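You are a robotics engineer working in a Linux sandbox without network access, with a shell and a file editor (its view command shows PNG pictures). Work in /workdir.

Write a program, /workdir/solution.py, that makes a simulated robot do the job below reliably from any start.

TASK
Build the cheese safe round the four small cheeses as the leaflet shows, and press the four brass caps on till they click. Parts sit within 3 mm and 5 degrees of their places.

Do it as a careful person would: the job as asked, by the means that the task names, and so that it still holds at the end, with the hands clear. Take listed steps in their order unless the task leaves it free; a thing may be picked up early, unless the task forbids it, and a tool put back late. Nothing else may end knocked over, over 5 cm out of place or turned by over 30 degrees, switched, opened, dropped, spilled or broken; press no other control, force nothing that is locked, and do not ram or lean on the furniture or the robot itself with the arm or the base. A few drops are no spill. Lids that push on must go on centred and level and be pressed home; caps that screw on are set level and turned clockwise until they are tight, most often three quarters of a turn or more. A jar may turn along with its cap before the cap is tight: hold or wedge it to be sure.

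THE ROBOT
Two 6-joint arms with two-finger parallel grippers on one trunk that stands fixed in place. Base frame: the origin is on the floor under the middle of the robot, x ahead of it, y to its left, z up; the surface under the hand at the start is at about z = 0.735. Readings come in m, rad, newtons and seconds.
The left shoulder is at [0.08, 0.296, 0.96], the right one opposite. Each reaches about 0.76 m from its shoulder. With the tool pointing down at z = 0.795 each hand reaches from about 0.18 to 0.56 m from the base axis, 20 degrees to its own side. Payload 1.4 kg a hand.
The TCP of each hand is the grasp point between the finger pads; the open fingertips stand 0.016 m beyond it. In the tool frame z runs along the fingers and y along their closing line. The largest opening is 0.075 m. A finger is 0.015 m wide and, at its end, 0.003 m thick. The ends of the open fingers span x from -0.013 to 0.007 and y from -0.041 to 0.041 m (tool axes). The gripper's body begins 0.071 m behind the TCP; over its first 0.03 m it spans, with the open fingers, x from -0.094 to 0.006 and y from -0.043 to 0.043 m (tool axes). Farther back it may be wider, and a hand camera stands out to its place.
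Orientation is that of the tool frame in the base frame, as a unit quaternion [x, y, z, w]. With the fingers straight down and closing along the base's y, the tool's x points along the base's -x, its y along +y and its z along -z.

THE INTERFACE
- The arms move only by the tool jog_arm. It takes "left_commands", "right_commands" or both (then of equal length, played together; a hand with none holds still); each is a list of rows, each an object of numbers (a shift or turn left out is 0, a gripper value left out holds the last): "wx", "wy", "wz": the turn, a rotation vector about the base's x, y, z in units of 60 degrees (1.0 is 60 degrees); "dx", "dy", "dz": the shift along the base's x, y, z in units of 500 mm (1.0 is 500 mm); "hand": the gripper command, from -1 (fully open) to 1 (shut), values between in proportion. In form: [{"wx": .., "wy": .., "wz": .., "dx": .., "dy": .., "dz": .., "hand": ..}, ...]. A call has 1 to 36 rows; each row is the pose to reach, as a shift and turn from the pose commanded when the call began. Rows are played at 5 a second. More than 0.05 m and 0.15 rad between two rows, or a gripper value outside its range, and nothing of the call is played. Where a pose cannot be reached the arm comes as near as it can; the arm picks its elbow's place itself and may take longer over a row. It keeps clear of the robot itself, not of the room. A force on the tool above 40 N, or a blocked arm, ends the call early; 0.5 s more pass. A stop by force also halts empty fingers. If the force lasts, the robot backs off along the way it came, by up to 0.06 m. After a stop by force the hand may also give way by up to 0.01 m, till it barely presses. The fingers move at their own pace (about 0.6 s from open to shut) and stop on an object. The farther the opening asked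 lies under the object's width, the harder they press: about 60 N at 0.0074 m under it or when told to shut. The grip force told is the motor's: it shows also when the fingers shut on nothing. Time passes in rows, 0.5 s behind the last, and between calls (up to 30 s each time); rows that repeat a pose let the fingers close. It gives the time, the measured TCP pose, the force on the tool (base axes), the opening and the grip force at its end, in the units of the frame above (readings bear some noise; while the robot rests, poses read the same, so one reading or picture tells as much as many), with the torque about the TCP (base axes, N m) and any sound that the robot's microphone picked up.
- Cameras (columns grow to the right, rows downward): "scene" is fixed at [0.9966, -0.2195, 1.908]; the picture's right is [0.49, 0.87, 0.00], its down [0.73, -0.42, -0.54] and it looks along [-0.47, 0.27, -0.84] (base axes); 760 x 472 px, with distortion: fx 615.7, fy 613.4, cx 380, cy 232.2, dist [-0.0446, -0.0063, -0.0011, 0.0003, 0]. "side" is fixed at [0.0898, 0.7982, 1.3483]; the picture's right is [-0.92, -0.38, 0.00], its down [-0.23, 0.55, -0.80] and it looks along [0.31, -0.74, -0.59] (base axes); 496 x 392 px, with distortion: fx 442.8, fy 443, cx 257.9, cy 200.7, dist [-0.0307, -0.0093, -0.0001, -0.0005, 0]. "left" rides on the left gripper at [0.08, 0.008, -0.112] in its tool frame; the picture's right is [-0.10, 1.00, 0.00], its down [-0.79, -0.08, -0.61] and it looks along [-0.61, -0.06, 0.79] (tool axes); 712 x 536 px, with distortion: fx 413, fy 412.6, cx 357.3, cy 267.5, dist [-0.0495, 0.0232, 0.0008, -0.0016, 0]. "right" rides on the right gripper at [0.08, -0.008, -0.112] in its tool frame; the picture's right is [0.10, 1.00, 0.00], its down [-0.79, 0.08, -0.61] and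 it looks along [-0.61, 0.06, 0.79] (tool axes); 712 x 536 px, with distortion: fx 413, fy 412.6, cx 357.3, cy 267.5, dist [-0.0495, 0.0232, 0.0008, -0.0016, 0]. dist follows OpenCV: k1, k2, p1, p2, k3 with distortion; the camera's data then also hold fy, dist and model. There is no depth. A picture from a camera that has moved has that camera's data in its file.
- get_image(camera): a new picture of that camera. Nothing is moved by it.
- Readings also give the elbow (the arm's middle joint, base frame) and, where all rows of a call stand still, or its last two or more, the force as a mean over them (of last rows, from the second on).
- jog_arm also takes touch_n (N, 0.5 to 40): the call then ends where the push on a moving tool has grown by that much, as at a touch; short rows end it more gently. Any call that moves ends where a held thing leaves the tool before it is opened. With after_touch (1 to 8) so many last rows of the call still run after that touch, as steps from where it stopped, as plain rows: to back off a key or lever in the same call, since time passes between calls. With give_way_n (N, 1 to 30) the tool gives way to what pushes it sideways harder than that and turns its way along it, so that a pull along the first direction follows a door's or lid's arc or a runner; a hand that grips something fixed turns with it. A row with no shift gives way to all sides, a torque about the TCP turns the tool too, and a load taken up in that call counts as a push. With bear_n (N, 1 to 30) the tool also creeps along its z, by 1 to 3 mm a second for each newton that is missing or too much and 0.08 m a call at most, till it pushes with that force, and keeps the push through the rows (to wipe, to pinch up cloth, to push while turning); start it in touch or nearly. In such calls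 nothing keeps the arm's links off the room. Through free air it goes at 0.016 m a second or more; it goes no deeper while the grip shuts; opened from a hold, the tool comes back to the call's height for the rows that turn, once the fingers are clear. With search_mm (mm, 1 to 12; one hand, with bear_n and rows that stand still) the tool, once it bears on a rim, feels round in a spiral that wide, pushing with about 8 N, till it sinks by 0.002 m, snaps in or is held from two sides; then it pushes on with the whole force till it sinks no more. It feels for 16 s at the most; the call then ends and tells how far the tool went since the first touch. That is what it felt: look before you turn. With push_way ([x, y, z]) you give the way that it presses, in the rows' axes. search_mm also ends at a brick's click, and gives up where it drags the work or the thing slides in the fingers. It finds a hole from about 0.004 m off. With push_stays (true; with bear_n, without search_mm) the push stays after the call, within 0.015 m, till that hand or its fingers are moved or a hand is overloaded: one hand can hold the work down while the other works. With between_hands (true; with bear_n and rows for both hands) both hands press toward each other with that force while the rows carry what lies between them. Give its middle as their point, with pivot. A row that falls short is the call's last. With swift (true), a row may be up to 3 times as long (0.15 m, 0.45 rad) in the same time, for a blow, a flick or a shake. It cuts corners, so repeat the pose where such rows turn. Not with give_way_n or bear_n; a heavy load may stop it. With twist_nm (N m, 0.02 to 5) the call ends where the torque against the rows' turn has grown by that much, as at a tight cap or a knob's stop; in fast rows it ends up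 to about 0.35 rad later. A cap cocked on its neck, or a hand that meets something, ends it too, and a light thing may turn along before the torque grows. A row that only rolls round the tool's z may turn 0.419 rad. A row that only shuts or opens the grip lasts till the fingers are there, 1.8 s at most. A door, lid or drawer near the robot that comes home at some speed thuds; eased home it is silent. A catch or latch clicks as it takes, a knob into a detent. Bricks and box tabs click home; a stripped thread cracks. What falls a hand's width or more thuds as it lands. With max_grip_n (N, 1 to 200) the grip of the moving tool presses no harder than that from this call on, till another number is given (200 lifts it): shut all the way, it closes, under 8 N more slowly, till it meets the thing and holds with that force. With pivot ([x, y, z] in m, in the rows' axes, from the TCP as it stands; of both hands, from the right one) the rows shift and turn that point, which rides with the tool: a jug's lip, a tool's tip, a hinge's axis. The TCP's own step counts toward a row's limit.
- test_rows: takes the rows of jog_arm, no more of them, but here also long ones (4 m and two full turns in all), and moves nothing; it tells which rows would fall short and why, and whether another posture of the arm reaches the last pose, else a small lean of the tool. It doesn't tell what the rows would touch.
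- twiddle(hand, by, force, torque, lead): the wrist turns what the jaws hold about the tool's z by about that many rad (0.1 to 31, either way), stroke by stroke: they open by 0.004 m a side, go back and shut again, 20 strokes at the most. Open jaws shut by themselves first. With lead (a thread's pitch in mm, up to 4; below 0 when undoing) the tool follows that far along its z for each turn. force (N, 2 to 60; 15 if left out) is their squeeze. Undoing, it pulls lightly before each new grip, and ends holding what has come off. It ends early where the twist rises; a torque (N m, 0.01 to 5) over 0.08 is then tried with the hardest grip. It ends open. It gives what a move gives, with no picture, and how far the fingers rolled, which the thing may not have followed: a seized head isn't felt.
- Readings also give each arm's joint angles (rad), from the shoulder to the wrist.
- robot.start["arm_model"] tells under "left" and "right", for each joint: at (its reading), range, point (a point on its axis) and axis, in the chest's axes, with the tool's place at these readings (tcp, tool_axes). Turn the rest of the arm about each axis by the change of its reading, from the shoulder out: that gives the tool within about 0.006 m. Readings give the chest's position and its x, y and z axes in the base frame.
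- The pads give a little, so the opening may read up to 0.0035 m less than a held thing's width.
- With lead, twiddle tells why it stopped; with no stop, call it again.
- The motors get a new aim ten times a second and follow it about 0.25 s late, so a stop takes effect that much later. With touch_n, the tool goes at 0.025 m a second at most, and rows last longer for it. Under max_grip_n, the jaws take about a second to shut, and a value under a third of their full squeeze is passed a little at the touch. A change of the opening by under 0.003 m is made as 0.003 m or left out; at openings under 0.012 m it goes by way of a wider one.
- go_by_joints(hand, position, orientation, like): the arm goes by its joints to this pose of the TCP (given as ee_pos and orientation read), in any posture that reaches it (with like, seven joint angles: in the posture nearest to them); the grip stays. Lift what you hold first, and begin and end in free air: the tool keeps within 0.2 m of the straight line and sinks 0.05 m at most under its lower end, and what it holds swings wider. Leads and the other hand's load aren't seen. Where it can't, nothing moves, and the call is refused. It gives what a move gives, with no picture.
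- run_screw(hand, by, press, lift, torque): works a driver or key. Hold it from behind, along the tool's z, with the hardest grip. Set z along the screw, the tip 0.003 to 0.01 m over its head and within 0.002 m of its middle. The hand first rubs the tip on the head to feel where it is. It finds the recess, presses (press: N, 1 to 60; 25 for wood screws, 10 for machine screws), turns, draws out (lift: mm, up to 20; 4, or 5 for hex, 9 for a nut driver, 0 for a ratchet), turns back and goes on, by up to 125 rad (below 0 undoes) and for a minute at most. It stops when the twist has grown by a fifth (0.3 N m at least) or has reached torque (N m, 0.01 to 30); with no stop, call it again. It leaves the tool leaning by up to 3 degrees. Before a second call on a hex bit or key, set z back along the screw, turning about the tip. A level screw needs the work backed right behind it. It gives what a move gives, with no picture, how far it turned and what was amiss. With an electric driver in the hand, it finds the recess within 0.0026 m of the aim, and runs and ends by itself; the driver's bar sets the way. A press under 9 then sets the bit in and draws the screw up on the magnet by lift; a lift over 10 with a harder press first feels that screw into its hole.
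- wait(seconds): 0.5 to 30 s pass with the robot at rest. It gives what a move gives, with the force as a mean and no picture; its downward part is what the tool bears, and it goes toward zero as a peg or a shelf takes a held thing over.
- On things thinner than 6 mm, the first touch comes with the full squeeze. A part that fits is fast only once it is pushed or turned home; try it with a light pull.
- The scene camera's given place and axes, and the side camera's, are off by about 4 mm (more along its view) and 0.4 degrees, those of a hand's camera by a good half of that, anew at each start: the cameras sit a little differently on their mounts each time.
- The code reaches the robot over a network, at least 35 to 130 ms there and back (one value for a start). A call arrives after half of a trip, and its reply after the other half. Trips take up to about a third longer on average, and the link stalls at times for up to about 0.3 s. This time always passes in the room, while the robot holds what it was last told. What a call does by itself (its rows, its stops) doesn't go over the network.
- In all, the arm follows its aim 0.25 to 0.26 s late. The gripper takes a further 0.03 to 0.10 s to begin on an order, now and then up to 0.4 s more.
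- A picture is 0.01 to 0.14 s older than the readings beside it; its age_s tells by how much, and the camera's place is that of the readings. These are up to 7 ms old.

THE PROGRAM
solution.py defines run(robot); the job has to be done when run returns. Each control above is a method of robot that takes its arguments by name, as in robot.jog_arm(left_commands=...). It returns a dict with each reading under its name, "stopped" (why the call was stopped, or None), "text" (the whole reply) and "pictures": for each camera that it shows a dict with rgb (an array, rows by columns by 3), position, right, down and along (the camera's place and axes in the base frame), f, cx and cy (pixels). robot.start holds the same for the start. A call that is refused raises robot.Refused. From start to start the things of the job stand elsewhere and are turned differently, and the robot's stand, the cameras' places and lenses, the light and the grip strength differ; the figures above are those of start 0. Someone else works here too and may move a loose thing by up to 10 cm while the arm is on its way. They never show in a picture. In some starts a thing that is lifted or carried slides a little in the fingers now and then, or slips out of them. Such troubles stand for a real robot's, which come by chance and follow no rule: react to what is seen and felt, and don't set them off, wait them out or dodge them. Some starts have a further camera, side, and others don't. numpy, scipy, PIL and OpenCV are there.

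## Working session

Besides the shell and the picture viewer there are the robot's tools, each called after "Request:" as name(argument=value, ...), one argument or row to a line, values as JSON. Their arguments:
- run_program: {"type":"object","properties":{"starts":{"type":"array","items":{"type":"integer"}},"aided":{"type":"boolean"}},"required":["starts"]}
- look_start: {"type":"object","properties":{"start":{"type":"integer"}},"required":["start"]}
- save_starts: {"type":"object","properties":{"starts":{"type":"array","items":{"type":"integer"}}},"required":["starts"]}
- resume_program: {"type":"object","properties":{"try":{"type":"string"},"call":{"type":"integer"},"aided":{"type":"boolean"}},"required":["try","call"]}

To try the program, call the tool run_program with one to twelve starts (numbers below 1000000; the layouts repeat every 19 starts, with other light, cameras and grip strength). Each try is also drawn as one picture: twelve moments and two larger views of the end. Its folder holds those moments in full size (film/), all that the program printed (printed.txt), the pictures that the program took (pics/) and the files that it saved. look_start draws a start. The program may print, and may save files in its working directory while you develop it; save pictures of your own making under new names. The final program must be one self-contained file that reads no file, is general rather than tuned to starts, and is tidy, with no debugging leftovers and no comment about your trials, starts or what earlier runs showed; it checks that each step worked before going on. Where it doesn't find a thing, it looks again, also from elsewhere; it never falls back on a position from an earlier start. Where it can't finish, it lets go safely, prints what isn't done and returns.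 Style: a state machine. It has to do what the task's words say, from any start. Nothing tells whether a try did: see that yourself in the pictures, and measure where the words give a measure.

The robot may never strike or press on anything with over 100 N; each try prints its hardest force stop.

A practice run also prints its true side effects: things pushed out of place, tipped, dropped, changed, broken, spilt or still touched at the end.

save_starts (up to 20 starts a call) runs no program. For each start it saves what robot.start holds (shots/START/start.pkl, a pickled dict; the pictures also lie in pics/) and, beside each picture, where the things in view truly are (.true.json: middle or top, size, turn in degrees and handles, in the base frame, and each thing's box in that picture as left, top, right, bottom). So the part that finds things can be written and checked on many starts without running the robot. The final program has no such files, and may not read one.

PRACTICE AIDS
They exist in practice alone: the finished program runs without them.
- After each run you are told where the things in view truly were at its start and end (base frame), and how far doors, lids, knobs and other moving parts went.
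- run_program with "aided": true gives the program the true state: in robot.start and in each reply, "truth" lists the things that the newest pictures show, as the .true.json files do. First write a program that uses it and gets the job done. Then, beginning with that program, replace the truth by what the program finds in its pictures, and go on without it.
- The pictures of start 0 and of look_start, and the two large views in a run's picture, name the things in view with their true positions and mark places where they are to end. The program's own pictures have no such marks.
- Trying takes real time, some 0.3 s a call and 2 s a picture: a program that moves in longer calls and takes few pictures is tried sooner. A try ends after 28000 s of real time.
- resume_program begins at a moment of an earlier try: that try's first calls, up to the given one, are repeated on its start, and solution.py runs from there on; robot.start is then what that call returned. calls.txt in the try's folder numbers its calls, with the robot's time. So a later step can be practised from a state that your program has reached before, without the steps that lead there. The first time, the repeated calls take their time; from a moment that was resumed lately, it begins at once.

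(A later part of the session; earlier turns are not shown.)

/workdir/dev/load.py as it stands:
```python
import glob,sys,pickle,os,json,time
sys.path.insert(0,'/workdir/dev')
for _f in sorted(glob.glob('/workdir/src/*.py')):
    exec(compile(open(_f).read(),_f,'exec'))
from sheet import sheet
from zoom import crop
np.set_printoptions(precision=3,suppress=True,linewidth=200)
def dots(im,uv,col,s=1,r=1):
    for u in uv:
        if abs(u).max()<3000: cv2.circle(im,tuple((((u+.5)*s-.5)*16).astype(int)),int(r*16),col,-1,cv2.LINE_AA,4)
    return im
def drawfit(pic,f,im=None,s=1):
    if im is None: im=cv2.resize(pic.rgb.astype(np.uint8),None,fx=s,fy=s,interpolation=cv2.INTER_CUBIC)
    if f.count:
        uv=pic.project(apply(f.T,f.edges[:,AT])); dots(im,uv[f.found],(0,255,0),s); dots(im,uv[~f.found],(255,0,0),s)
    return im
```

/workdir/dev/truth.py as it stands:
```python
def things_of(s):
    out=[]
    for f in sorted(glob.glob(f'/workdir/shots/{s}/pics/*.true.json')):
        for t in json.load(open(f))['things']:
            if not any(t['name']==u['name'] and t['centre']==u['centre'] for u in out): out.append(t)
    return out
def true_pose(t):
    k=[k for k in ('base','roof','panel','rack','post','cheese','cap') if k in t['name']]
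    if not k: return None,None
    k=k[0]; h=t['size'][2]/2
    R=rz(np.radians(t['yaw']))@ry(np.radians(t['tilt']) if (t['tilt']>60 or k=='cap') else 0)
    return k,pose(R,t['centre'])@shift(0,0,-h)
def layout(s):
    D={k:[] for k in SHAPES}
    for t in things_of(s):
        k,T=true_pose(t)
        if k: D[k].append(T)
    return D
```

```bash
cd /workdir; ls; wc -l src/*; cat solution.py; cat dev/rig.py
```

```text
dev
pics
runs
shots
solution.py
src
start0
v
    17 src/00_head.py
    99 src/10_math.py
   168 src/20_solids.py
   123 src/25_parts.py
    46 src/26_hand.py
    81 src/30_camera.py
   107 src/40_fit.py
    86 src/45_seek.py
   201 src/50_belief.py
   290 src/60_arm.py
   366 src/70_cell.py
   220 src/75_plan.py
   446 src/80_build.py
  2250 total
exec(open('/workdir/dev/rig.py').read())
def run(robot):
    t0=time.process_time(); cell=Cell(Counted(robot)); b=Builder(cell); drive(b,b.begin,most=14); print(CALLS[0],'calls',round(time.process_time()-t0),'s cpu')
# development rig: loads the sources, adds logging, state files and truth helpers
exec(open('/workdir/dev/load.py').read()); exec(open('/workdir/dev/truth.py').read())
import copy
U=np.array([1e3]*3+[1/DEG]*3)
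np.set_printoptions(precision=2,suppress=True,linewidth=220)
_log=open('log.txt','w') if '/runs/' in os.getcwd() or not os.getcwd().endswith('workdir') else sys.stdout
CALLS=[0]
def log(*a): print('[%d]'%CALLS[0],*a,file=_log,flush=True)
class Counted:
    def __init__(s,r,n=0): s.r=r; s.start=r.start; s.Refused=r.Refused; CALLS[0]=n; s.last=r.start
    def __getattr__(s,k):
        f=getattr(s.r,k)
        def g(**kw):
            out=f(**kw); CALLS[0]+=1; s.last=out; return out
        return g
def add_thing(cell,k,T,cov):
    th=next(t for t in cell.things if t.kind==k and not t.known); th.reset(T,cov); th.known=th.sure=True; cell.chart(); return th
def seed_from_truth(cell):
    for t in cell.robot.start['truth']:
        k,T=true_pose(t)
        if k:
            tilt=0.05 if k in('base','roof','rack') else 1.0 if t['tilt']==0 else 12
            A=adjoint(shift(0,0,.013*(k=='cheese')))
            add_thing(cell,k,T,A@spread(np.array([.5,.5,.3]),np.array([tilt,tilt,.01 if k in('cheese','cap') else .5]))@A.T)
ALLSHAPES=list(SHAPES.values())+[c.shape for v in CLUES.values() for c in v]
def state_of(cell):
    nodes=cell.belief.nodes; S=[]
    for n in nodes:
        d={k:(('node',nodes.index(v)) if any(v is m for m in nodes) else v) for k,v in n.__dict__.items() if k not in('belief','cell','shape','reply','members','whole')}
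        if hasattr(n,'members'): d['members']=[nodes.index(m) for m in n.members]
        if hasattr(n,'shape'): d['shape']=ALLSHAPES.index(n.shape)
        S.append((type(n).__name__,d))
    return dict(cov=cell.belief.cov,nodes=S,cameras={k:nodes.index(v) for k,v in cell.cameras.items()},things=[nodes.index(t) for t in cell.things],call=CALLS[0],more={k:v for k,v in cell.__dict__.items() if k in('decoys','unseen','last_loss','snaps')})
def cell_from(st,robot=None):
    cell=Cell.__new__(Cell); cell.robot=robot; cell.belief=B=Belief(); cell.rng=np.random.default_rng(0); B.cov=st['cov'].copy()
    B.nodes=[globals()[c].__new__(globals()[c]) for c,d in st['nodes']]
    for n,(c,d) in zip(B.nodes,st['nodes']):
        n.belief=B
        for k,v in d.items(): setattr(n,k,B.nodes[v[1]] if isinstance(v,tuple) and len(v)==2 and isinstance(v[0],str) and v[0]=='node' else v.copy() if isinstance(v,np.ndarray) else v)
        if c=='Arm': n.cell=cell
        if c=='Thing': n.handy=d.get('handy',False); n.shape=ALLSHAPES[n.shape]
    for n in B.nodes:
        if isinstance(n,Thing): n.glances=getattr(n,'glances',0); M=[B.nodes[i] for i in getattr(n,'members',[])]; n.members=[]; n.whole=None; M and n.carry(M)
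        if isinstance(n,Arm) and not hasattr(n,'sent'): n.sent=n.aim
    cell.last_loss=PATCHES.mean(0); cell.snaps=0
    cell.arms={n.side:n for n in B.nodes if isinstance(n,Arm)}; cell.left,cell.right=cell.arms['left'],cell.arms['right']
    cell.cameras={k:B.nodes[i] for k,i in st['cameras'].items()}; cell.things=[B.nodes[i] for i in st['things']]
    cell.__dict__.update(copy.deepcopy(st['more'])); cell.imagined=[]; cell.chart(); lenses(cell)
    return cell
def save(cell,name,**extra): pickle.dump(dict(state_of(cell),extra=extra),open(name,'wb'))
def name_of(cell,t): return '%s%d'%(t.kind,[u for u in cell.things if u.kind==t.kind].index(t))
_snap,_match,_study=Cell.shoot,Cell.match,Cell.study
FITS=[]
def snap(cell,cam):
    reply=cell.call('get_image',camera=cam); data=reply['pictures'][cam]; cell.pic=Picture(cam,data); cell.truth=reply.get('truth')
    if _log is not sys.stdout: save(cell,'s%04d.pkl'%CALLS[0],cam=cam,truth=cell.truth,data={k:(cv2.imencode('.png',v)[1] if k=='rgb' else v) for k,v in data.items()})
    return cell.pic
def match(cell,pic,t,more=0):
    f=_match(cell,pic,t,more); FITS.append((t,f,pose_step(inv(cell.belief.relative(cell.cameras[pic.camera],t)[0])@f.T)*U)); return f
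def study(cell,pic,*wanted):
    FITS.clear(); t0=time.process_time(); seen=_study(cell,pic,*wanted); cam=pic.camera
    log('look',cam,'%.1fs'%(time.process_time()-t0),' | '.join('%s%s n%d s%.2f x%.0f d%.1f,%.1f,%.1f r%.1f'%('' if seen.get(t) else '!',name_of(cell,t),f.count,f.share,f.surprise,*d[:3],np.linalg.norm(d[3:])) for t,f,d in FITS))
    im=cv2.resize(pic.rgb.astype(np.uint8),None,fx=1.5,fy=1.5,interpolation=cv2.INTER_CUBIC)
    for t,f in {t:f for t,f,d in FITS}.items(): drawfit(pic,f,im,1.5)
    cell.overlay=im
    if _log is not sys.stdout: cv2.imwrite('l%04d.jpg'%CALLS[0],im[:,:,::-1])
    return seen
Cell.shoot=Cell.snap=snap; Cell.match,Cell.study=match,study
def replay(path):
    st=pickle.load(open(path,'rb')); cell=cell_from(st); d=dict(st['extra']['data']); d['rgb']=cv2.imdecode(d['rgb'],1)
    class R:
        def get_image(s,camera): return {'pictures':{camera:d}}
    cell.robot=R(); return cell,st['extra']['cam']
def resume(robot,path):
    st=pickle.load(open(glob.glob('/workdir/runs/'+path)[0],'rb')); return cell_from(st,Counted(robot,st['call'])),st['extra']
note=log
def lenses(cell):
    st=pickle.load(open('/workdir/shots/0/start.pkl','rb')); cell.lenses={k:Picture(k,v) for k,v in st['pictures'].items()}
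def save_builder(b,state):
    cell=b.cell; ix=lambda t: None if t is None else cell.things.index(t); P=sum(b.steps,[]) if b.steps else []
    d={k:v for k,v in b.__dict__.items() if k not in('cell','steps','move','arm','thing','how','glances','resume')}
    H=lambda h:[k for k in HANDLING if HANDLING[k] is h][0]
    m=None if not b.move else {k:(v.side if k=='arm' else ix(v) if k=='thing' else H(v) if k=='how' else (P.index(v) if v in P else v.poses) if k=='place' else v) for k,v in b.move.__dict__.items()}
    save(cell,'b%04d.pkl'%CALLS[0],state=state.__name__,placed=[ix(p.thing) for p in P],done=[p.done for p in P],presses=[p.presses for p in P],resume=b.resume.__name__,now=(b.arm and b.arm.side,ix(b.thing),b.how and H(b.how)),move=m,rest=d)
def load_builder(robot,path):
    cell,ex=resume(robot,path); b=Builder(cell); b.__dict__.update(ex['rest']); b.steps=places(cell.known('base')[0]) if ex['placed'] else []; P=sum(b.steps or [],[])
    for p,i in zip(P,ex['placed']): p.thing=None if i is None else cell.things[i]
    for p,d in zip(P,ex.get('done',[])): p.done=d
    for p,d in zip(P,ex.get('presses',[])): p.presses=d
    if 'done' not in ex:
        for p in P:
            if p.thing: p.fill(p.thing,min(p.seats(),key=lambda T:apart(T,p.thing.T)[1]))
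    b.resume=getattr(b,ex.get('resume','choose'))
    if ex['move']:
        b.move=m=Move.__new__(Move); m.__dict__.update(ex['move']); m.arm=b.arm=cell.arms[m.arm]; m.thing=b.thing=cell.things[m.thing]
        m.place=P[m.place] if isinstance(m.place,int) else Station(m.place); m.how=b.how=HANDLING[m.how]
    if ex.get('now') and ex['now'][0]: b.arm,b.thing,b.how=cell.arms[ex['now'][0]],cell.things[ex['now'][1]],HANDLING[ex['now'][2]]
    return b,getattr(b,ex['state'])
def true_error(b):
    "error of the estimated part against its carrier, in the seat's axes (aided runs)"
    tr=getattr(b.cell,'truth',None); t=b.thing; base=b.cell.known('base')[0]
    if not tr: return ''
    B=[u for u in tr if 'base' in u['name']]; M=[u for u in tr if t.kind in u['name']]
    if not B or not M: return ''
    Bt=true_pose(B[0])[1]; Bt=min(Bt@about_z(4),key=lambda T:apart(T,base.T)[1]); E=Bt@inv(base.T)@t.T; u=min(M,key=lambda u:np.linalg.norm(u['centre']-E[:3,3]))
    d=(apply(E,(0,0,u['size'][2]/2))-u['centre'])@(Bt@inv(base.T)@b.seat())[:3,:3]/MM
    if np.linalg.norm(d)>40: return ''
    return 'ERR %.1f %.1f %.1f yaw %.1f tilt %.1f/%.1f'%(*d,wrap(heading(E[:3,0])-u['yaw']*DEG,np.pi/2)/DEG*(t.kind not in('cheese','cap')),lean(E)/DEG,u['tilt'])
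def drive(b,state,stop=lambda b,s:False,most=8,steps=MOST_STEPS):
    for _ in range(steps):
        save_builder(b,state); log('==',state.__name__)
        if stop(b,state): return
        try: state=state()
        except Trouble as e:
            log('TROUBLE',e); print('T',CALLS[0],str(e)[:60]); b.mishaps+=1; b.retries+=1; state=b.recover
        if state is None or b.mishaps>=most: break
    log('== end'); b.lay_down(); b.finish()
def compare(cell,n):
    D=layout(n%19); out=[]; B=cell.known('base')
    for k,c in KIT.items():
        K=cell.known(k)
        if len(K)<c: out.append('MISS %s x%d'%(k,c-len(K)))
        out+=['UNSURE '+k for t in K if not t.sure]
        for T in D.get(k,[]):
            if not K: continue
            m=SHAPES[k].middle; t=min(K,key=lambda t:np.linalg.norm(apply(t.T,m)-apply(T,m))); d=apply(t.T,m)-apply(T,m)
            if B: d-=(B[0].T[:3,3]-D['base'][0][:3,3])*[1,1,0]
            e=np.linalg.norm(d)*1000
            a=np.degrees(np.arccos(np.clip(t.T[:3,2]@T[:3,2],-1,1))) if k=='cap' else abs(lean(t.T)/DEG-[u['tilt'] for u in things_of(n%19) if 'cheese' in u['name'] and np.linalg.norm(u['centre']-apply(T,m))<.005][0]) if k=='cheese' else abs(wrap(heading(t.T[:3,0])-heading(T[:3,0]),np.pi if k in('rack','panel') else np.pi/2))/DEG
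            if e>5 or a>(8 if k in('cap','cheese') else 2): out.append('%s e%.0f a%.0f'%(k,e,a))
    return out
def which(cell):
    B=cell.known('base')[0].T[:2,3]; R=cell.known('roof')[0].T[:2,3]
    return min(range(19),key=lambda n:np.linalg.norm(layout(n)['base'][0][:2,3]-B)+np.linalg.norm(layout(n)['roof'][0][:2,3]-R))
_call=Cell.call
def spy(cell,control,**kw):
    r=_call(cell,control,**kw); cell.last_truth=r.get('truth')
    if r.get('heard'): log('HEARD',r['heard'])
    return r
Cell.call=spy
```

```bash
cd /workdir; cat src/80_build*
```

```text
# ---------------------------------------------------------------- the job

MOST_STEPS, MOST_MISHAPS, MOST_ROUNDS = 900, 40, 6
TONGUE, PITCH = np.array([0.0635, 0, 0]), 5 * DEG


class Builder:
    """The state machine: each state is a method that does one step, checks it and returns the next state."""

    def __init__(self, cell):
        self.cell, self.steps, self.yard, self.eyes = cell, [], None, []
        self.move = self.arm = self.thing = self.how = None
        self.resume = self.overview             # the state that goes on after a mishap
        self.mishaps = self.retries = self.rounds = self.snaps = 0

    def run(self):
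        state = self.begin
        for _ in range(MOST_STEPS):
            try:
                state = state()
            except Trouble as trouble:
                print("mishap:", trouble)
                self.mishaps, self.retries, state = self.mishaps + 1, self.retries + 1, self.recover
            if state is None or self.mishaps > MOST_MISHAPS:
                break
        self.lay_down()
        self.finish()

    # -- finding the parts

    def begin(self):
        """Takes stock in the first pictures."""
        cell = self.cell
        for name in SIDES:
            cell.see_fingers(cell.lenses[name])
        for name in sorted(cell.lenses, key=lambda name: (name in SIDES, name)):
            cell.scan(cell.lenses[name])
        return self.overview

    def overview(self):
        """With both arms out of the way, the fixed cameras look for what is missing; each hand's camera finds its bearings."""
        cell, self.rounds = self.cell, self.rounds + 1
        if self.rounds > MOST_ROUNDS:
            return None
        self.resume, cell.decoys, cell.unseen[:] = self.survey, [], True
        for arm in cell.arms.values():
            arm.rest()
        for name in cell.lenses:
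            if name not in SIDES:
                cell.scan(cell.shoot(name))
        for arm, base in itertools.product(cell.arms.values(), cell.known("base")):
            cell.glance(base.middle, base, [arm])
        return self.survey

    def survey(self):
        """The hands' cameras look closely at what is only guessed, and all over the table for what is missing."""
        cell, self.resume = self.cell, self.survey
        guessed = [t for t in cell.known() if not t.sure]
        if guessed:
            cell.check(guessed[0])
        elif len(cell.known()) < len(cell.things) and cell.unseen.any():
            k = np.argmin(np.linalg.norm(PATCHES - cell.last_loss, axis=1) + 9 * ~cell.unseen)
            cell.unseen[k] = False
            cell.glance(PATCHES[k])
        elif self.steps:
            return self.choose
        elif len(cell.known()) < len(cell.things) and self.rounds < 2 or len(cell.known("base", "rack", "roof")) < 3:
            return self.overview
        else:
            base = cell.known("base")[0]
            self.steps, self.yard = places(base), yard(base, *cell.known("roof", "rack"))
            return self.choose
        return self.survey

    # -- choosing

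    def choose(self):
        """Picks the next move of the leaflet's next step."""
        self.resume = self.choose
        for place in self.steps[-1]:
            if place.thing and place.open:
                return self.clinch
        at = next((k for k, step in enumerate(self.steps) if any(place.open for place in step)), None)
        if at is None:
            return None
        self.move = move = self.early_move(at) or self.next_move(at)
        if move is None:
            return self.overview
        self.arm, self.thing, self.how = move.arm, move.thing, move.how
        note("move", self.thing.kind, self.arm.side, round(move.cost, 1), self.thing.T[:3, 3], self.seat()[:3, 3], type(move.place).__name__, "tilt", round(lean(self.thing.T @ move.grip @ pose(DOWN)) / DEG), round(lean(self.seat() @ move.hold @ pose(DOWN)) / DEG), move.grip[:3, 3] / MM, move.short)
        return self.reach

    def loose(self, kind):
        return [t for t in self.cell.known(kind) if not t.home]

    def early_move(self, at):
        """A part that the growing safe would put out of reach is fetched before."""
        for k in range(at, len(self.steps)):
            for thing in self.loose(self.steps[k][0].kind):
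                if thing.kind in ("cheese", "cap") and not thing.handy:
                    with self.cell.when_filled(self.steps[:k + 1]):
                        thing.handy = can_take(self.cell, thing)
                    move = None if thing.handy else detour(self.cell, thing, self.steps[:k + 1], self.yard)
                    if move and np.isfinite(move.cost):
                        return move
        return None

    def next_move(self, at):
        """A part that sits askew in a place is set again first. Else the hardest open place gets the part that suits it best.
        Where no part can go straight there, one goes by way of another place or of a spot on the table."""
        cell, step, kind, whim = self.cell, self.steps[at], self.steps[at][0].kind, 0.7 * self.retries
        free = [place for place in step if not place.thing]
        askew = [Move(cell, [t], place, whim=whim) for place in free for t in self.loose(kind)
                 if np.linalg.norm((t.T - place.seats()[0])[:2, 3]) < 0.025]
        moves = askew or [Move(cell, self.loose(kind), place, whim=whim) for place in free]
        if kind in ("post", "panel") and self.loose(kind):
            moves = [m if np.isfinite(m.cost) else Move(cell, [p.thing for p in step if p.thing], m.place) for m in moves]
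        good = [m for m in moves if np.isfinite(m.cost)]
        if good:
            return max(good, key=lambda m: (m.thing.home, m.cost))
        for thing in self.loose(kind) if kind not in ("post", "panel") else ():
            move = detour(cell, thing, self.steps[:at + 1], self.yard)
            if np.isfinite(move.cost):
                return move
        return None

    # -- taking a part

    def approach(self, grip):
        """Brings the hand, opened just enough, above a grip."""
        arm, how = self.arm, self.how
        if how.wide < arm.opening:
            arm.grip(how.wide)
        arm.go(moved(self.thing.T @ grip, UP * (how.lift + 0.015)))
        if how.wide > arm.opening + 0.002:
            arm.grip(how.wide)

    def reach(self):
        """From above the part, makes sure that it is still where it was."""
        cell, arm, thing, before = self.cell, self.arm, self.thing, self.thing.T
        self.approach(self.move.grip)
        picture = cell.shoot(arm.side)
        if thing.kind == "cap" and thing.T[2, 3] < TABLE + 0.02:
            thing.sure = False
            cell.scan(picture)
        elif cell.study(picture, thing).get(thing) is False and not thing.home:
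            thing.sure = False
            cell.scan(picture)
        way, turn = apart(before @ self.move.grip, thing.T @ self.move.grip)
        note("reach", thing.known, thing.sure, round(way / MM, 1), round(turn / DEG, 1))
        if not (thing.known and thing.sure):
            return self.survey
        easy = np.isfinite(awkwardness(arm, (thing.T @ self.move.grip)[None], self.how.wide, [thing], 0)[0])
        return self.grasp if way < 0.008 and turn < 12 * DEG and easy else self.choose

    def close_in(self, grip):
        arm, thing = self.arm, self.thing
        arm.line(moved(thing.T @ grip, UP * 0.007))
        self.cell.look(arm.side, thing)
        miss = arm.settle(thing.T @ grip, np.zeros(3), 1.5 * MM, 3, 0.7)
        arm.grip(0, self.how.force)
        note("grasp miss", miss / MM, "opening", round(arm.opening / MM, 1), arm.squeeze)
        if not self.holding():
            thing.loosen(thing.play(3))
            raise Trouble("missed the " + thing.kind)

    def clicked(self):
        """Whether a cap has clicked since it was picked up."""
        return self.thing.kind == "cap" and self.cell.snaps > self.snaps

    def holding(self):
        return -0.005 < self.arm.opening - self.how.width < 0.008

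    def grasp(self):
        arm, thing, how, move = self.arm, self.thing, self.how, self.move
        self.close_in(move.grip)
        for place in sum(self.steps, []):
            if place.thing is thing:
                place.empty()
        move.origin, self.snaps = thing.T, self.cell.snaps
        thing.hand_to(arm)
        arm.held, thing.shape = thing, SHAPES.get("shaded " + thing.kind, thing.shape)
        thing.local = inv(move.hold) @ move.grip @ thing.local
        thing.local[1, 3] -= apply(thing.local, move.hold[:3, 3])[1]
        thing.loosen(thing.play(1.2) + spread(0.3, 0.8))
        self.resume = self.set_down if isinstance(move.place, Station) else self.carry
        arm.line(moved(arm.T, UP * how.lift), 0.008)
        self.cell.look(arm.side, thing)
        note("in hand", pose_step(thing.local @ move.hold) * U)
        return self.resume

    # -- putting a part

    def seat(self):
        return self.move.place.seats()[self.move.turn]

    def tool_at(self, height):
        """Where the tool is when its load is this high above the seat."""
        return moved(self.seat(), UP * height) @ inv(self.thing.local)

    def offset(self):
        return pose_step(inv(self.seat()) @ self.thing.T)

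    def height(self, point=(0, 0, 0)):
        """How high a point of the part is above the seat."""
        return apply(inv(self.seat()) @ self.thing.T, point)[2]

    def sight_load(self, *cameras):
        """Looks how the part lies to its carrier. Gives the things that any camera found."""
        seen = set()
        for camera in cameras:
            seen |= {t for t, found in self.cell.look(camera, self.thing, self.move.place.carrier.thing).items() if found}
            note("   offset", self.offset() * U, true_error(self))
        return seen

    def let_go(self, opening):
        self.thing.hand_to(None)
        self.arm.held, self.arm.claims = None, []
        self.arm.grip(opening, self.how.force)

    def set_down(self):
        """Puts the load on the table, and looks how it has come to lie."""
        cell, arm, thing = self.cell, self.arm, self.thing
        T = moved(self.seat(), UP * self.move.short) @ self.move.hold
        arm.go(moved(T, UP * HOVER))
        cell.look(arm.side, thing)
        arm.line(T, 0.008)
        arm.settle(T, np.zeros(3), 3 * MM, 1, 0.7)
        self.resume = self.survey
        cell.lose(thing)
        self.let_go(self.how.wide)
        arm.withdraw(0.05)
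        cell.scan(cell.shoot(arm.side))
        return self.survey

    def carry(self):
        """Brings the load above its place, and the other hand to where its camera sees both."""
        arm, thing, place = self.arm, self.thing, self.move.place
        arm.go(self.tool_at(place.entry + HOVER))
        thing.loosen(thing.play(0.5))
        self.sight_load(arm.side)
        arm.line(self.tool_at(place.entry + 0.014))
        arm.claims = [arm.joints_for(self.tool_at(h))[0] for h in (place.entry / 2, 0)]
        spot = self.seat()[:3, 3] + UP * (place.entry + 0.01)
        self.eyes = [arm.other.side] * self.cell.watch(arm.other, thing, place.carrier.thing, spot, self.retries > 0) + [arm.side]
        seen, base = self.sight_load(*self.eyes), self.cell.known("base")[0]
        if not any(t.home or t is base for t in seen) and self.cell.follow(base):
            raise Trouble("the safe has been shifted")
        if thing not in seen:
            raise Trouble("lost sight of the " + thing.kind)
        return {"rack": self.tuck, "post": self.tuck, "panel": self.slot_in}.get(thing.kind, self.lower)

    def push(self, T, point, force):
        return self.arm.pushing(self.arm.joints_for(T)[0], apply(T, point), force)

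    def tuck(self):
        """A square foot into a square hole: tilted, one corner dips in, slides into the hole's corner, and the rest follows."""
        arm, thing, seat = self.arm, self.thing, self.seat()
        half, tilt, dip = {"post": (6, 10 * DEG, -0.001), "rack": (55.5, 7 * DEG, -0.007)}[thing.kind]

        def at(corner, height, back, tilt):
            low, way = np.r_[corner * half * MM, 0], unit(np.r_[corner, 0])
            T = pose(rot(np.cross(UP, way) * tilt), low - way * back + UP * (self.move.place.entry + height))
            return seat @ T @ pose(None, -low) @ inv(thing.local)

        costs = awkwardness(arm, np.array([at(c, 0, 0, tilt) for c in CORNERS]), self.how.width, [thing], -1)
        corner = CORNERS[np.argmin(costs + self.cell.rng.uniform(0, 0.3 + self.retries, 4))]
        tip, way = apply(thing.local, np.r_[corner * half * MM, 0]), seat[:3, :3] @ unit(np.r_[corner, 0])
        arm.line(at(corner, 0.006, 0.0045, tilt))
        arm.settle(at(corner, 0.006, 0.0045, tilt), tip, 1.2 * MM, 3, 0.7)
        arm.steer(self.push(at(corner, dip, 0.0045, tilt), tip, -3 * UP), step=0.004)
        arm.jiggle(self.push(at(corner, dip, 0, tilt), tip, 3 * way - 3.5 * UP), 0.5)
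        note("slide", self.offset() * U, arm.force)
        arm.steer(self.push(at(corner, min(dip, -0.003), 0, 0), tip, 1.5 * way - 5 * UP), step=0.006)
        note("right", self.offset() * U, arm.force)
        return self.press_home

    def dip(self, aim, point, within, depth):
        """Lines a point of the load up just above where it lies at the pose aim (given from the seat), and lets it sink."""
        arm, thing = self.arm, self.thing
        for _ in range(5):
            tip = apply(thing.local, point)
            start = arm.nodded(arm.joints_for(self.seat() @ aim @ inv(thing.local))[0], tip, -0.005)
            arm.settle(arm.frames(start)[-1], tip, 0.6 * within, 4, 0.7)
            self.sight_load(*self.eyes)
            tip, height = apply(thing.local, point), self.height(point) - apply(aim, point)[2]
            miss = apply(inv(self.seat()) @ arm.frames(arm.nodded(arm.q, tip, height))[-1], tip) - apply(aim, point)
            note("miss", miss / MM, round(height / MM, 1))
            if np.linalg.norm(miss[:2]) < within:
                break
        arm.steer(arm.nodded(arm.joints_for_reported(arm.aim), tip, height + depth), step=0.003)
        note("nod", (apply(inv(self.seat()) @ thing.T, point) - apply(aim, point)) / MM, arm.force)

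    def lower(self):
        within = {"cheese": 1.8, "roof": 1.5, "cap": 1.3}[self.thing.kind] * MM
        self.dip(shift(0, 0, self.move.place.entry), np.zeros(3), within, 0.007)
        return self.press_home

    def slot_in(self):
        """A panel goes in tilted: first one tongue, then the other, each a little clear of its groove's floor."""
        arm, thing, entry = self.arm, self.thing, self.move.place.entry

        def aim(low, end):
            return pose(ry(low * PITCH), end * (TONGUE - (0.0017, 0, 0)) + UP * entry) @ pose(None, -end * TONGUE)

        tools = np.array([self.seat() @ aim(low, low) @ inv(thing.local) for low in (1, -1)])
        low = (1, -1)[np.argmin(awkwardness(arm, tools, self.how.width, [thing], -1) + self.cell.rng.uniform(0, 0.3 + self.retries, 2))]
        for end in (low, -low):
            self.dip(aim(low, end), end * TONGUE, 1.1 * MM, 0.009)
            if self.height(end * TONGUE) > entry - 0.004:
                arm.jiggle(self.push(moved(self.seat() @ aim(low, end), -0.006 * UP) @ inv(thing.local), apply(thing.local, end * TONGUE), -UP), 0.7)
                note("jiggle", self.height(end * TONGUE) / MM, arm.force)
            if self.height(end * TONGUE) > entry - 0.003:
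                raise Trouble("the panel rests on a post")
        arm.jiggle(arm.joints_for(self.tool_at(entry - 0.02))[0], 0.4)
        note("level", self.offset() * U, arm.force)
        arm.line(self.tool_at(self.move.short + 0.004), 0.008)
        return self.press_home

    def press_home(self):
        arm, thing, short = self.arm, self.thing, self.move.short
        force = {"cheese": 1.5, "cap": 2, "panel": 4}.get(thing.kind, 7) * (short == 0)
        arm.jiggle(self.push(self.tool_at(short), thing.local[:3, 3], -force * UP), 0.6)
        note("press", self.offset() * U, arm.force)
        arm.steer(arm.joints_for(self.tool_at(max(short, self.height())))[0], step=0.008)
        thing.loosen(thing.play(1))
        self.sight_load(*self.eyes)
        if self.height() > short + self.move.place.proud + 0.004:
            raise Trouble("the " + thing.kind + " did not go down")
        return self.release

    def release(self):
        self.resume = self.inspect
        self.let_go(self.how.ajar)
        self.arm.withdraw(0.04)
        return self.inspect

    def inspect(self):
        """Looks, from new sides if need be, whether the part sits in its place."""
        cell, thing, place, carrier = self.cell, self.thing, self.move.place, self.move.place.carrier.thing
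        high = (self.move.short + place.proud) / 2
        thing.reset(inv(carrier.T) @ moved(self.seat(), UP * high), spread(np.array([1.5, 1.5, 1.5 + high / MM]), 2), carrier)
        seen = thing in self.sight_load(*self.eyes)
        for arm in (self.arm, self.arm.other):
            if not (seen and place.suits(self.offset())) and cell.watch(arm, thing, carrier, thing.middle, True):
                seen = thing in self.sight_load(arm.side) or seen
        if not seen and not self.clicked():
            cell.lose(thing)
            return self.survey
        if place.suits(self.offset()) or self.clicked():
            place.fill(thing, self.seat())
            self.retries = 0
            return self.choose
        self.resume = self.choose
        raise Trouble("the " + thing.kind + " sits askew")

    def clinch(self):
        """Takes a cap anew from above, and presses harder and harder until it clicks."""
        cell, place = self.cell, next(place for place in self.steps[-1] if place.thing and place.open)
        self.thing, self.how = thing, how = place.thing, HANDLING["cap"]
        if not self.clicked():
            place.presses += 1
            upright = 4 * lean(how.grips @ pose(DOWN)) ** 2 + cell.rng.uniform(0, place.presses - 1, len(how.grips))
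            costs = {arm: cost_to_take(arm, thing, how, thing.T) + upright for arm in cell.arms.values()}
            self.arm = arm = min(costs, key=lambda arm: costs[arm].min())
            grip = how.grips[costs[arm].argmin()]
            note("clinch", arm.side, costs[arm].min(), lean(grip @ pose(DOWN)) / DEG)
            self.approach(grip)
            cell.look(arm.side, thing)
            self.close_in(grip)
            q = arm.q
            for force in (10, 16, 22, 27, 32, 36):
                if not self.clicked():
                    arm.steer(arm.pushing(q, thing.T[:3, 3], -force * UP), step=0.012)
                    note("clinch", force, (arm.T - arm.frames(q)[-1])[:3, 3] / MM, arm.force)
            arm.steer(q, step=0.015)
            arm.grip(how.ajar)
            arm.withdraw(0.04)
        if not self.clicked():
            raise Trouble("the cap did not click")
        place.done, self.retries = True, 0
        return self.choose

    # -- mishaps and the end

    def recover(self):
        """The hand backs off. A load that it still holds is tried again; one that is gone is sought."""
        arm, thing = self.arm, self.thing
        for each in self.cell.arms.values():
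            each.claims = []
            if not each.aim_known:
                each.set_aim()
        if arm is None:
            return self.resume
        over = arm.held and np.linalg.norm(self.offset()[:2]) < 0.03
        if arm.held and not self.holding():
            thing.hand_to(None)
            arm.held, self.resume = None, self.inspect if over and isinstance(self.move.place, Place) else self.survey
            if self.resume == self.survey:
                self.cell.misplace(thing, self.move.origin)
        if over and arm.held and self.clicked():
            return self.release
        if arm.held:
            thing.loosen(thing.play(2))
        elif arm.opening < self.how.ajar - 0.003:
            arm.grip(self.how.ajar)
        if over and arm.held and self.height() < self.move.place.entry + 0.02:
            try:
                arm.line(moved(arm.T, UP * (self.move.place.entry + 0.02 - self.height())), 0.008)
            except NoWay:
                return self.release
        elif not arm.held and arm.room(arm.q[None], ignore=[arm.other])[0] < 0.01:
            arm.withdraw(0.03)
        if self.retries > 1:
            arm.other.rest()
        return self.resume

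    def lay_down(self):
        """Puts what is still held on a free spot of the table."""
        arm = self.arm
        with contextlib.suppress(Trouble):
            if arm and arm.held:
                self.recover()
        if arm and arm.held:
            spare = self.yard[np.argsort(-clearance(np.c_[self.yard, 0 * self.yard[:, 0]][:, None], self.cell.obstacles(), 0.3))]
            for T in (pose(None, spare[:12])[:, None] @ about_z(8)).reshape(-1, 4, 4):
                with contextlib.suppress(Trouble):
                    lowest = apply(T, arm.held.shape.balls[:, :3])[:, 2].min()
                    tool = moved(T, UP * (TABLE + 0.002 - lowest)) @ inv(arm.held.local)
                    arm.go(moved(tool, UP * HOVER))
                    arm.line(tool, 0.008)
                    return self.let_go(self.how.wide)

    def finish(self):
        """Takes the hands away, and tells what is not done."""
        for arm in self.cell.arms.values():
            with contextlib.suppress(Trouble):
                arm.rest()
        left = collections.Counter(place.kind for place in sum(self.steps or places(None), []) if not place.done)
        print("Not done: " + ", ".join(f"{count} x {kind}" for kind, count in left.items()) if left else "The cheese safe is built.")


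def run(robot):
    Builder(Cell(robot)).run()
```

```bash
cd /workdir; cat src/75_plan*
```

```text
# ---------------------------------------------------------------- the places in the safe

def about_z(count):
    return pose(rz(np.arange(count) * 2 * np.pi / count))


class Place:
    """Where one part belongs: a pose on a thing that is there before it."""

    fall = 0.016            # a fall this deep counts as much as a tight grip

    def __init__(self, kind, carrier, at, turn=0.0):
        self.kind, self.carrier, self.thing, self.done, self.presses = kind, carrier, None, False, 0
        self.local = pose(rz(turn), np.array(at) * MM)
        self.turns = about_z({"panel": 2, "cheese": 24, "cap": 24}.get(kind, 4))
        self.entry = {"rack": RECESS, "cheese": 3, "post": SHOULDER, "panel": POST_TOP - SHOULDER, "roof": 23, "cap": 11}[kind] * MM
        self.proud = 0.006 * (kind == "cap")        # how high it may stand until it is pressed on
        self.shorts = np.array({"panel": (0, 8, 16, 24, 32), "cap": (0, 5)}.get(kind, (0,))) * MM

    @property
    def open(self):
        """Whether there is still work to do here. A cap that won't click after some presses is left as it is."""
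        return not self.done and self.presses < 4

    def suits(self, offset):
        """Whether a part that is off the seat by this much sits in it."""
        tilt, sideways = np.linalg.norm(offset[3:5]), np.linalg.norm(offset[:2])
        return sideways < 2.8 * MM and offset[2] < self.proud + 2.2 * MM and tilt < {"cheese": 4.5, "cap": 12}.get(self.kind, 2.2) * DEG

    def fill(self, thing, seat):
        self.thing, thing.home, self.done, base = thing, True, self.kind != "cap", self.carrier.thing
        if self.kind in ("post", "panel"):
            thing.reset(inv(base.T) @ seat, spread(0.3, 0.3), base)
            base.carry(base.members + [thing])

    def empty(self):
        self.carrier.thing.carry([t for t in self.carrier.thing.members if t is not self.thing])
        self.thing.home, self.thing, self.done = False, None, False

    def seats(self):
        """The poses in which the part is right. It first meets the safe by entry above them, and may be let go by shorts above."""
        T = self.carrier.thing.T if self.carrier.thing else self.carrier.seats()[0]
        return T @ self.local @ self.turns


class Station:
    """Free spots on the table, where a part is put down to be taken anew."""

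    entry, shorts, fall = 0.0, np.array([1, 4, 7]) * MM, 0.003

    def __init__(self, poses):
        self.poses = poses

    def seats(self):
        return self.poses


def yard(base, *things):
    """Spots on the bare table: under and between things that lie on it, and from them to the base."""
    feet = np.vstack([base.middle] + [apply(t.T, (t.shape.high - 0.015) * np.c_[CORNERS, np.zeros(4)]) for t in things])
    sides, grid = ConvexHull(feet[:, :2]).equations, spots(np.arange(0.24, 0.7, 0.02), np.arange(-0.5, 0.5, 0.02), TABLE)
    return grid[(grid[:, :2] @ sides[:, :2].T + sides[:, 2]).max(1) < 0]


def places(base):
    """All places, step by step as the leaflet has them."""
    ground = Place("rack", None, (0, 0, 0))
    ground.thing = base
    rack = Place("rack", ground, (0, 0, BASE_TOP - RECESS))
    cheeses = [Place("cheese", rack, (*RING * c, DECK)) for c in CORNERS]
    posts = [Place("post", ground, (*SOCKET * c, BASE_TOP - SHOULDER)) for c in CORNERS]
    panels = [Place("panel", ground, (*SOCKET * (CORNERS[k - 1] + CORNERS[k]) / 2, BASE_TOP), (k + 1) * np.pi / 2)
              for k in range(4)]
    eaves = BASE_TOP - SHOULDER + POST_TOP
    roof = Place("roof", ground, (0, 0, eaves))
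    caps = [Place("cap", ground, (*SOCKET * c, eaves + PLATE + 1)) for c in CORNERS]
    return [[rack], cheeses, posts, panels, [roof], caps]


# ---------------------------------------------------------------- choosing a hand and a grip
# A grip is the tool's pose in the axes of a part. Its hold is that pose once the jaws have squared the part.

LYING_CAP = pose(ry(np.pi / 2), (0, 0, 0.009))
HOVER = 0.028


class Handling:
    """How one kind of part is gripped; lengths come in mm."""

    def __init__(self, width, force, spare, lift, choices):
        self.width, self.force = width * MM, force
        self.wide, self.ajar = (width + 2 * spare) * MM, (width + 9) * MM       # the opening before and after the hold
        self.lift = lift * MM                                                   # straight up from where it stood
        self.grips, self.holds, self.costs = map(np.array, zip(*choices))


def upright_grips(turns, spots, tilts):
    for turn, (x, z, cost), tilt in itertools.product(about_z(turns), spots, tilts):
        grip = turn @ tool_pose((x * MM, 0, z * MM), 0, tilt * DEG)
        yield grip, grip, cost + (tilt / 45) ** 2


def lying_cap_grips(yaws, banks):
    """Across the cap or end to end, with the fingertips just off the table. The jaws may be askew to it, and banked."""
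    tips = hand_balls(34)[hand_balls(34)[:, 2] > 0]
    for yaw, bank, tilt in itertools.product(yaws, banks, range(-40, 66, 5)):
        square = 90 * round(yaw / 90)
        T = pose(rx(bank * DEG) @ ry(-tilt * DEG) @ DOWN, (0, 0, 0.009)) @ shift(0, 0, -0.009)
        low = placed(T, tips)
        T = moved(T, UP * max(0, 0.002 - (low[:, 2] - low[:, 3]).min()))
        held = T @ shift(0, apply(inv(T), (0, 0, 0.009))[1], 0)
        frames = [inv(LYING_CAP) @ pose(rz(a * DEG), (0.012 if square % 180 else 0.009, 0, 0)) for a in (yaw, square)]
        if bank == 0 or square % 180 == 0:
            yield frames[0] @ T, frames[1] @ held, (tilt / 60) ** 2 + (bank / 18) ** 2 + abs(yaw - square) / 20 + square % 180 / 90


HANDLING = {
    "rack": Handling(14, 60, 10, 35, upright_grips(24, [(0, 38, 0), (0, 43, 0.4)], range(-20, 66, 7))),
    "cheese": Handling(40.5, 2, 8, 35, [*upright_grips(24, [(0, 24, 0)], range(-30, 55, 7)),
                                        *upright_grips(36, [(-6, 25, 1)], range(38, 55, 4))]),
    "post": Handling(22, 60, 9, 40, upright_grips(4, [(0, 105, 0), (0, 90, 0), (0, 72, 0.1), (0, 55, 0.4)], range(-20, 81, 10))),
    "panel": Handling(12, 60, 10, 35, upright_grips(2, [(x, 107, abs(x) / 30) for x in range(-40, 41, 20)], range(-30, 81, 10))),
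    "roof": Handling(26, 60, 10, 35, upright_grips(24, [(0, 41, 0)], range(-20, 51, 10))),
    "cap": Handling(18, 60, 8, 35, upright_grips(24, [(0, 21, 0)], range(-20, 51, 10))),
    "lying cap": Handling(18, 60, 8, 35, lying_cap_grips((0, 180), (-12, 0, 12))),
    "far cap": Handling(18, 60, 9, 35, lying_cap_grips([a + b for a in range(0, 360, 90) for b in (-20, 0, 20)], range(-36, 37, 12))),
}


def handling(kind, T, roughly=False):
    """How to grip a part that lies at T; roughly, if it only has to get to another spot on the table."""
    if kind == "cap" and lean(T) > 1:
        return HANDLING["far cap" if roughly else "lying cap"]
    return HANDLING[kind]


def awkwardness(arm, T, opening, ignore=(), need=1.5 * MM):
    """For tool poses: nought if easy, more near the joints' limits and near things, infinite if impossible."""
    q, spare = arm.joints_for(T, 2)
    cost, ok = np.full(len(T), np.inf), spare > 0.05
    if ok.any():
        gap = arm.room(q[ok], opening, False, (arm.other, *ignore), 0.025)
        tight = (np.clip(0.01 - gap, 0, 1) / 0.007) ** 2 + (0.025 - gap) * 15
        cost[ok] = np.where(gap > need, tight, np.inf) + (np.clip(0.35 - spare[ok], 0, 1) / 0.2) ** 2 + 0.1 * q[ok, 4] ** 2
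    return cost


def along(arm, T, heights, opening, ignore=(), cost=0.0):
    """The mean awkwardness at these heights above tool poses, added to a cost."""
    flat, cost = T.reshape(-1, 4, 4), (np.zeros(T.shape[:-2]) + cost).ravel()
    for height in heights:
        ok = np.isfinite(cost)
        if ok.any():
            cost[ok] += awkwardness(arm, moved(flat[ok], UP * height), opening, ignore) / len(heights)
    return cost.reshape(T.shape[:-2])


def cost_to_take(arm, thing, how, T, ks=slice(None)):
    """For a part at each of the poses T, the cost of taking it with each grip."""
    return along(arm, T[..., None, :, :] @ how.grips[ks], (0, how.lift + 0.015), how.wide, [thing], how.costs[ks])


def cost_to_put(arm, thing, how, place, ks, bias=0.0):
    """For each grip: the cost of the easiest seat, which one that is, and how far above it the hand lets go."""
    seats = place.seats()
    T, tilt = seats[:, None] @ how.holds[ks], lean(seats[0] @ how.holds[ks] @ pose(DOWN))
    above = along(arm, T, (place.entry + HOVER, max(place.entry, place.shorts[-1])), how.ajar, [thing], bias + 0.3 * tilt ** 2)
    cost = np.vstack([along(arm, T, [short], how.ajar, [thing], above) + short / place.fall for short in place.shorts])
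    best = cost.argmin(0)
    return cost.min(0), best % len(seats), place.shorts[best // len(seats)]


def easiest(cost, count):
    return np.argsort(cost)[:min(count, np.isfinite(cost).sum())]


class Move:
    """The easiest way to take one of some things to a place; with some whim, another good one."""

    def __init__(self, cell, things, place, bias=0.0, whim=0.0):
        self.cost, self.place, self.origin = np.inf, place, None
        for thing, arm in itertools.product(things, cell.arms.values()):
            how = handling(thing.kind, thing.T, isinstance(place, Station))
            take = cost_to_take(arm, thing, how, thing.T) + cell.rng.uniform(0, whim, len(how.grips))
            ks = easiest(take, 100)
            if len(ks):
                put, turns, shorts = cost_to_put(arm, thing, how, place, ks, bias)
                k = np.argmin(take[ks] + put)
                if take[ks[k]] + put[k] < self.cost:
                    self.cost, self.thing, self.arm, self.how = take[ks[k]] + put[k], thing, arm, how
                    self.grip, self.hold, self.turn, self.short = how.grips[ks[k]], how.holds[ks[k]], turns[k], shorts[k]


def can_take(cell, thing):
    how = handling(thing.kind, thing.T, True)
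    return min(cost_to_take(arm, thing, how, thing.T).min() for arm in cell.arms.values()) < 6


def detour(cell, thing, steps, yard):
    """The move to a free spot in the yard from which a thing gets best to a free place in the last of these steps."""
    rest = LYING_CAP if thing.kind == "cap" and lean(thing.T) > 1 else np.eye(4)
    middle = apply(rest, thing.shape.middle) * (1, 1, 0)
    room = clearance(np.c_[yard + UP * 0.005, 0 * yard[:, 0]][:, None], cell.obstacles([thing]), 0.2)
    free = yard[room > (thing.shape.high - thing.shape.low).max() / 2 + 0.017]
    if not len(free):
        return Move(cell, [], None)
    free = free[cell.rng.permutation(len(free))[:40]]
    poses = (pose(None, free)[:, None] @ about_z(18) @ moved(rest, -middle)).reshape(-1, 4, 4)
    how, onward = handling(thing.kind, rest), np.full(len(poses), np.inf)
    for arm in cell.arms.values():
        with cell.when_filled(steps[:-1]):
            put = np.min([cost_to_put(arm, thing, how, goal, slice(None))[0] for goal in steps[-1] if not goal.thing], 0)
        ks = easiest(put + how.costs, 14)
        with cell.when_filled(steps):
            if len(ks):
                onward = np.minimum(onward, (cost_to_take(arm, thing, how, poses, ks) + put[ks]).min(1))
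    best = easiest(onward, 60)
    return Move(cell, [thing] if len(best) else [], Station(poses[best]), onward[best, None])
```

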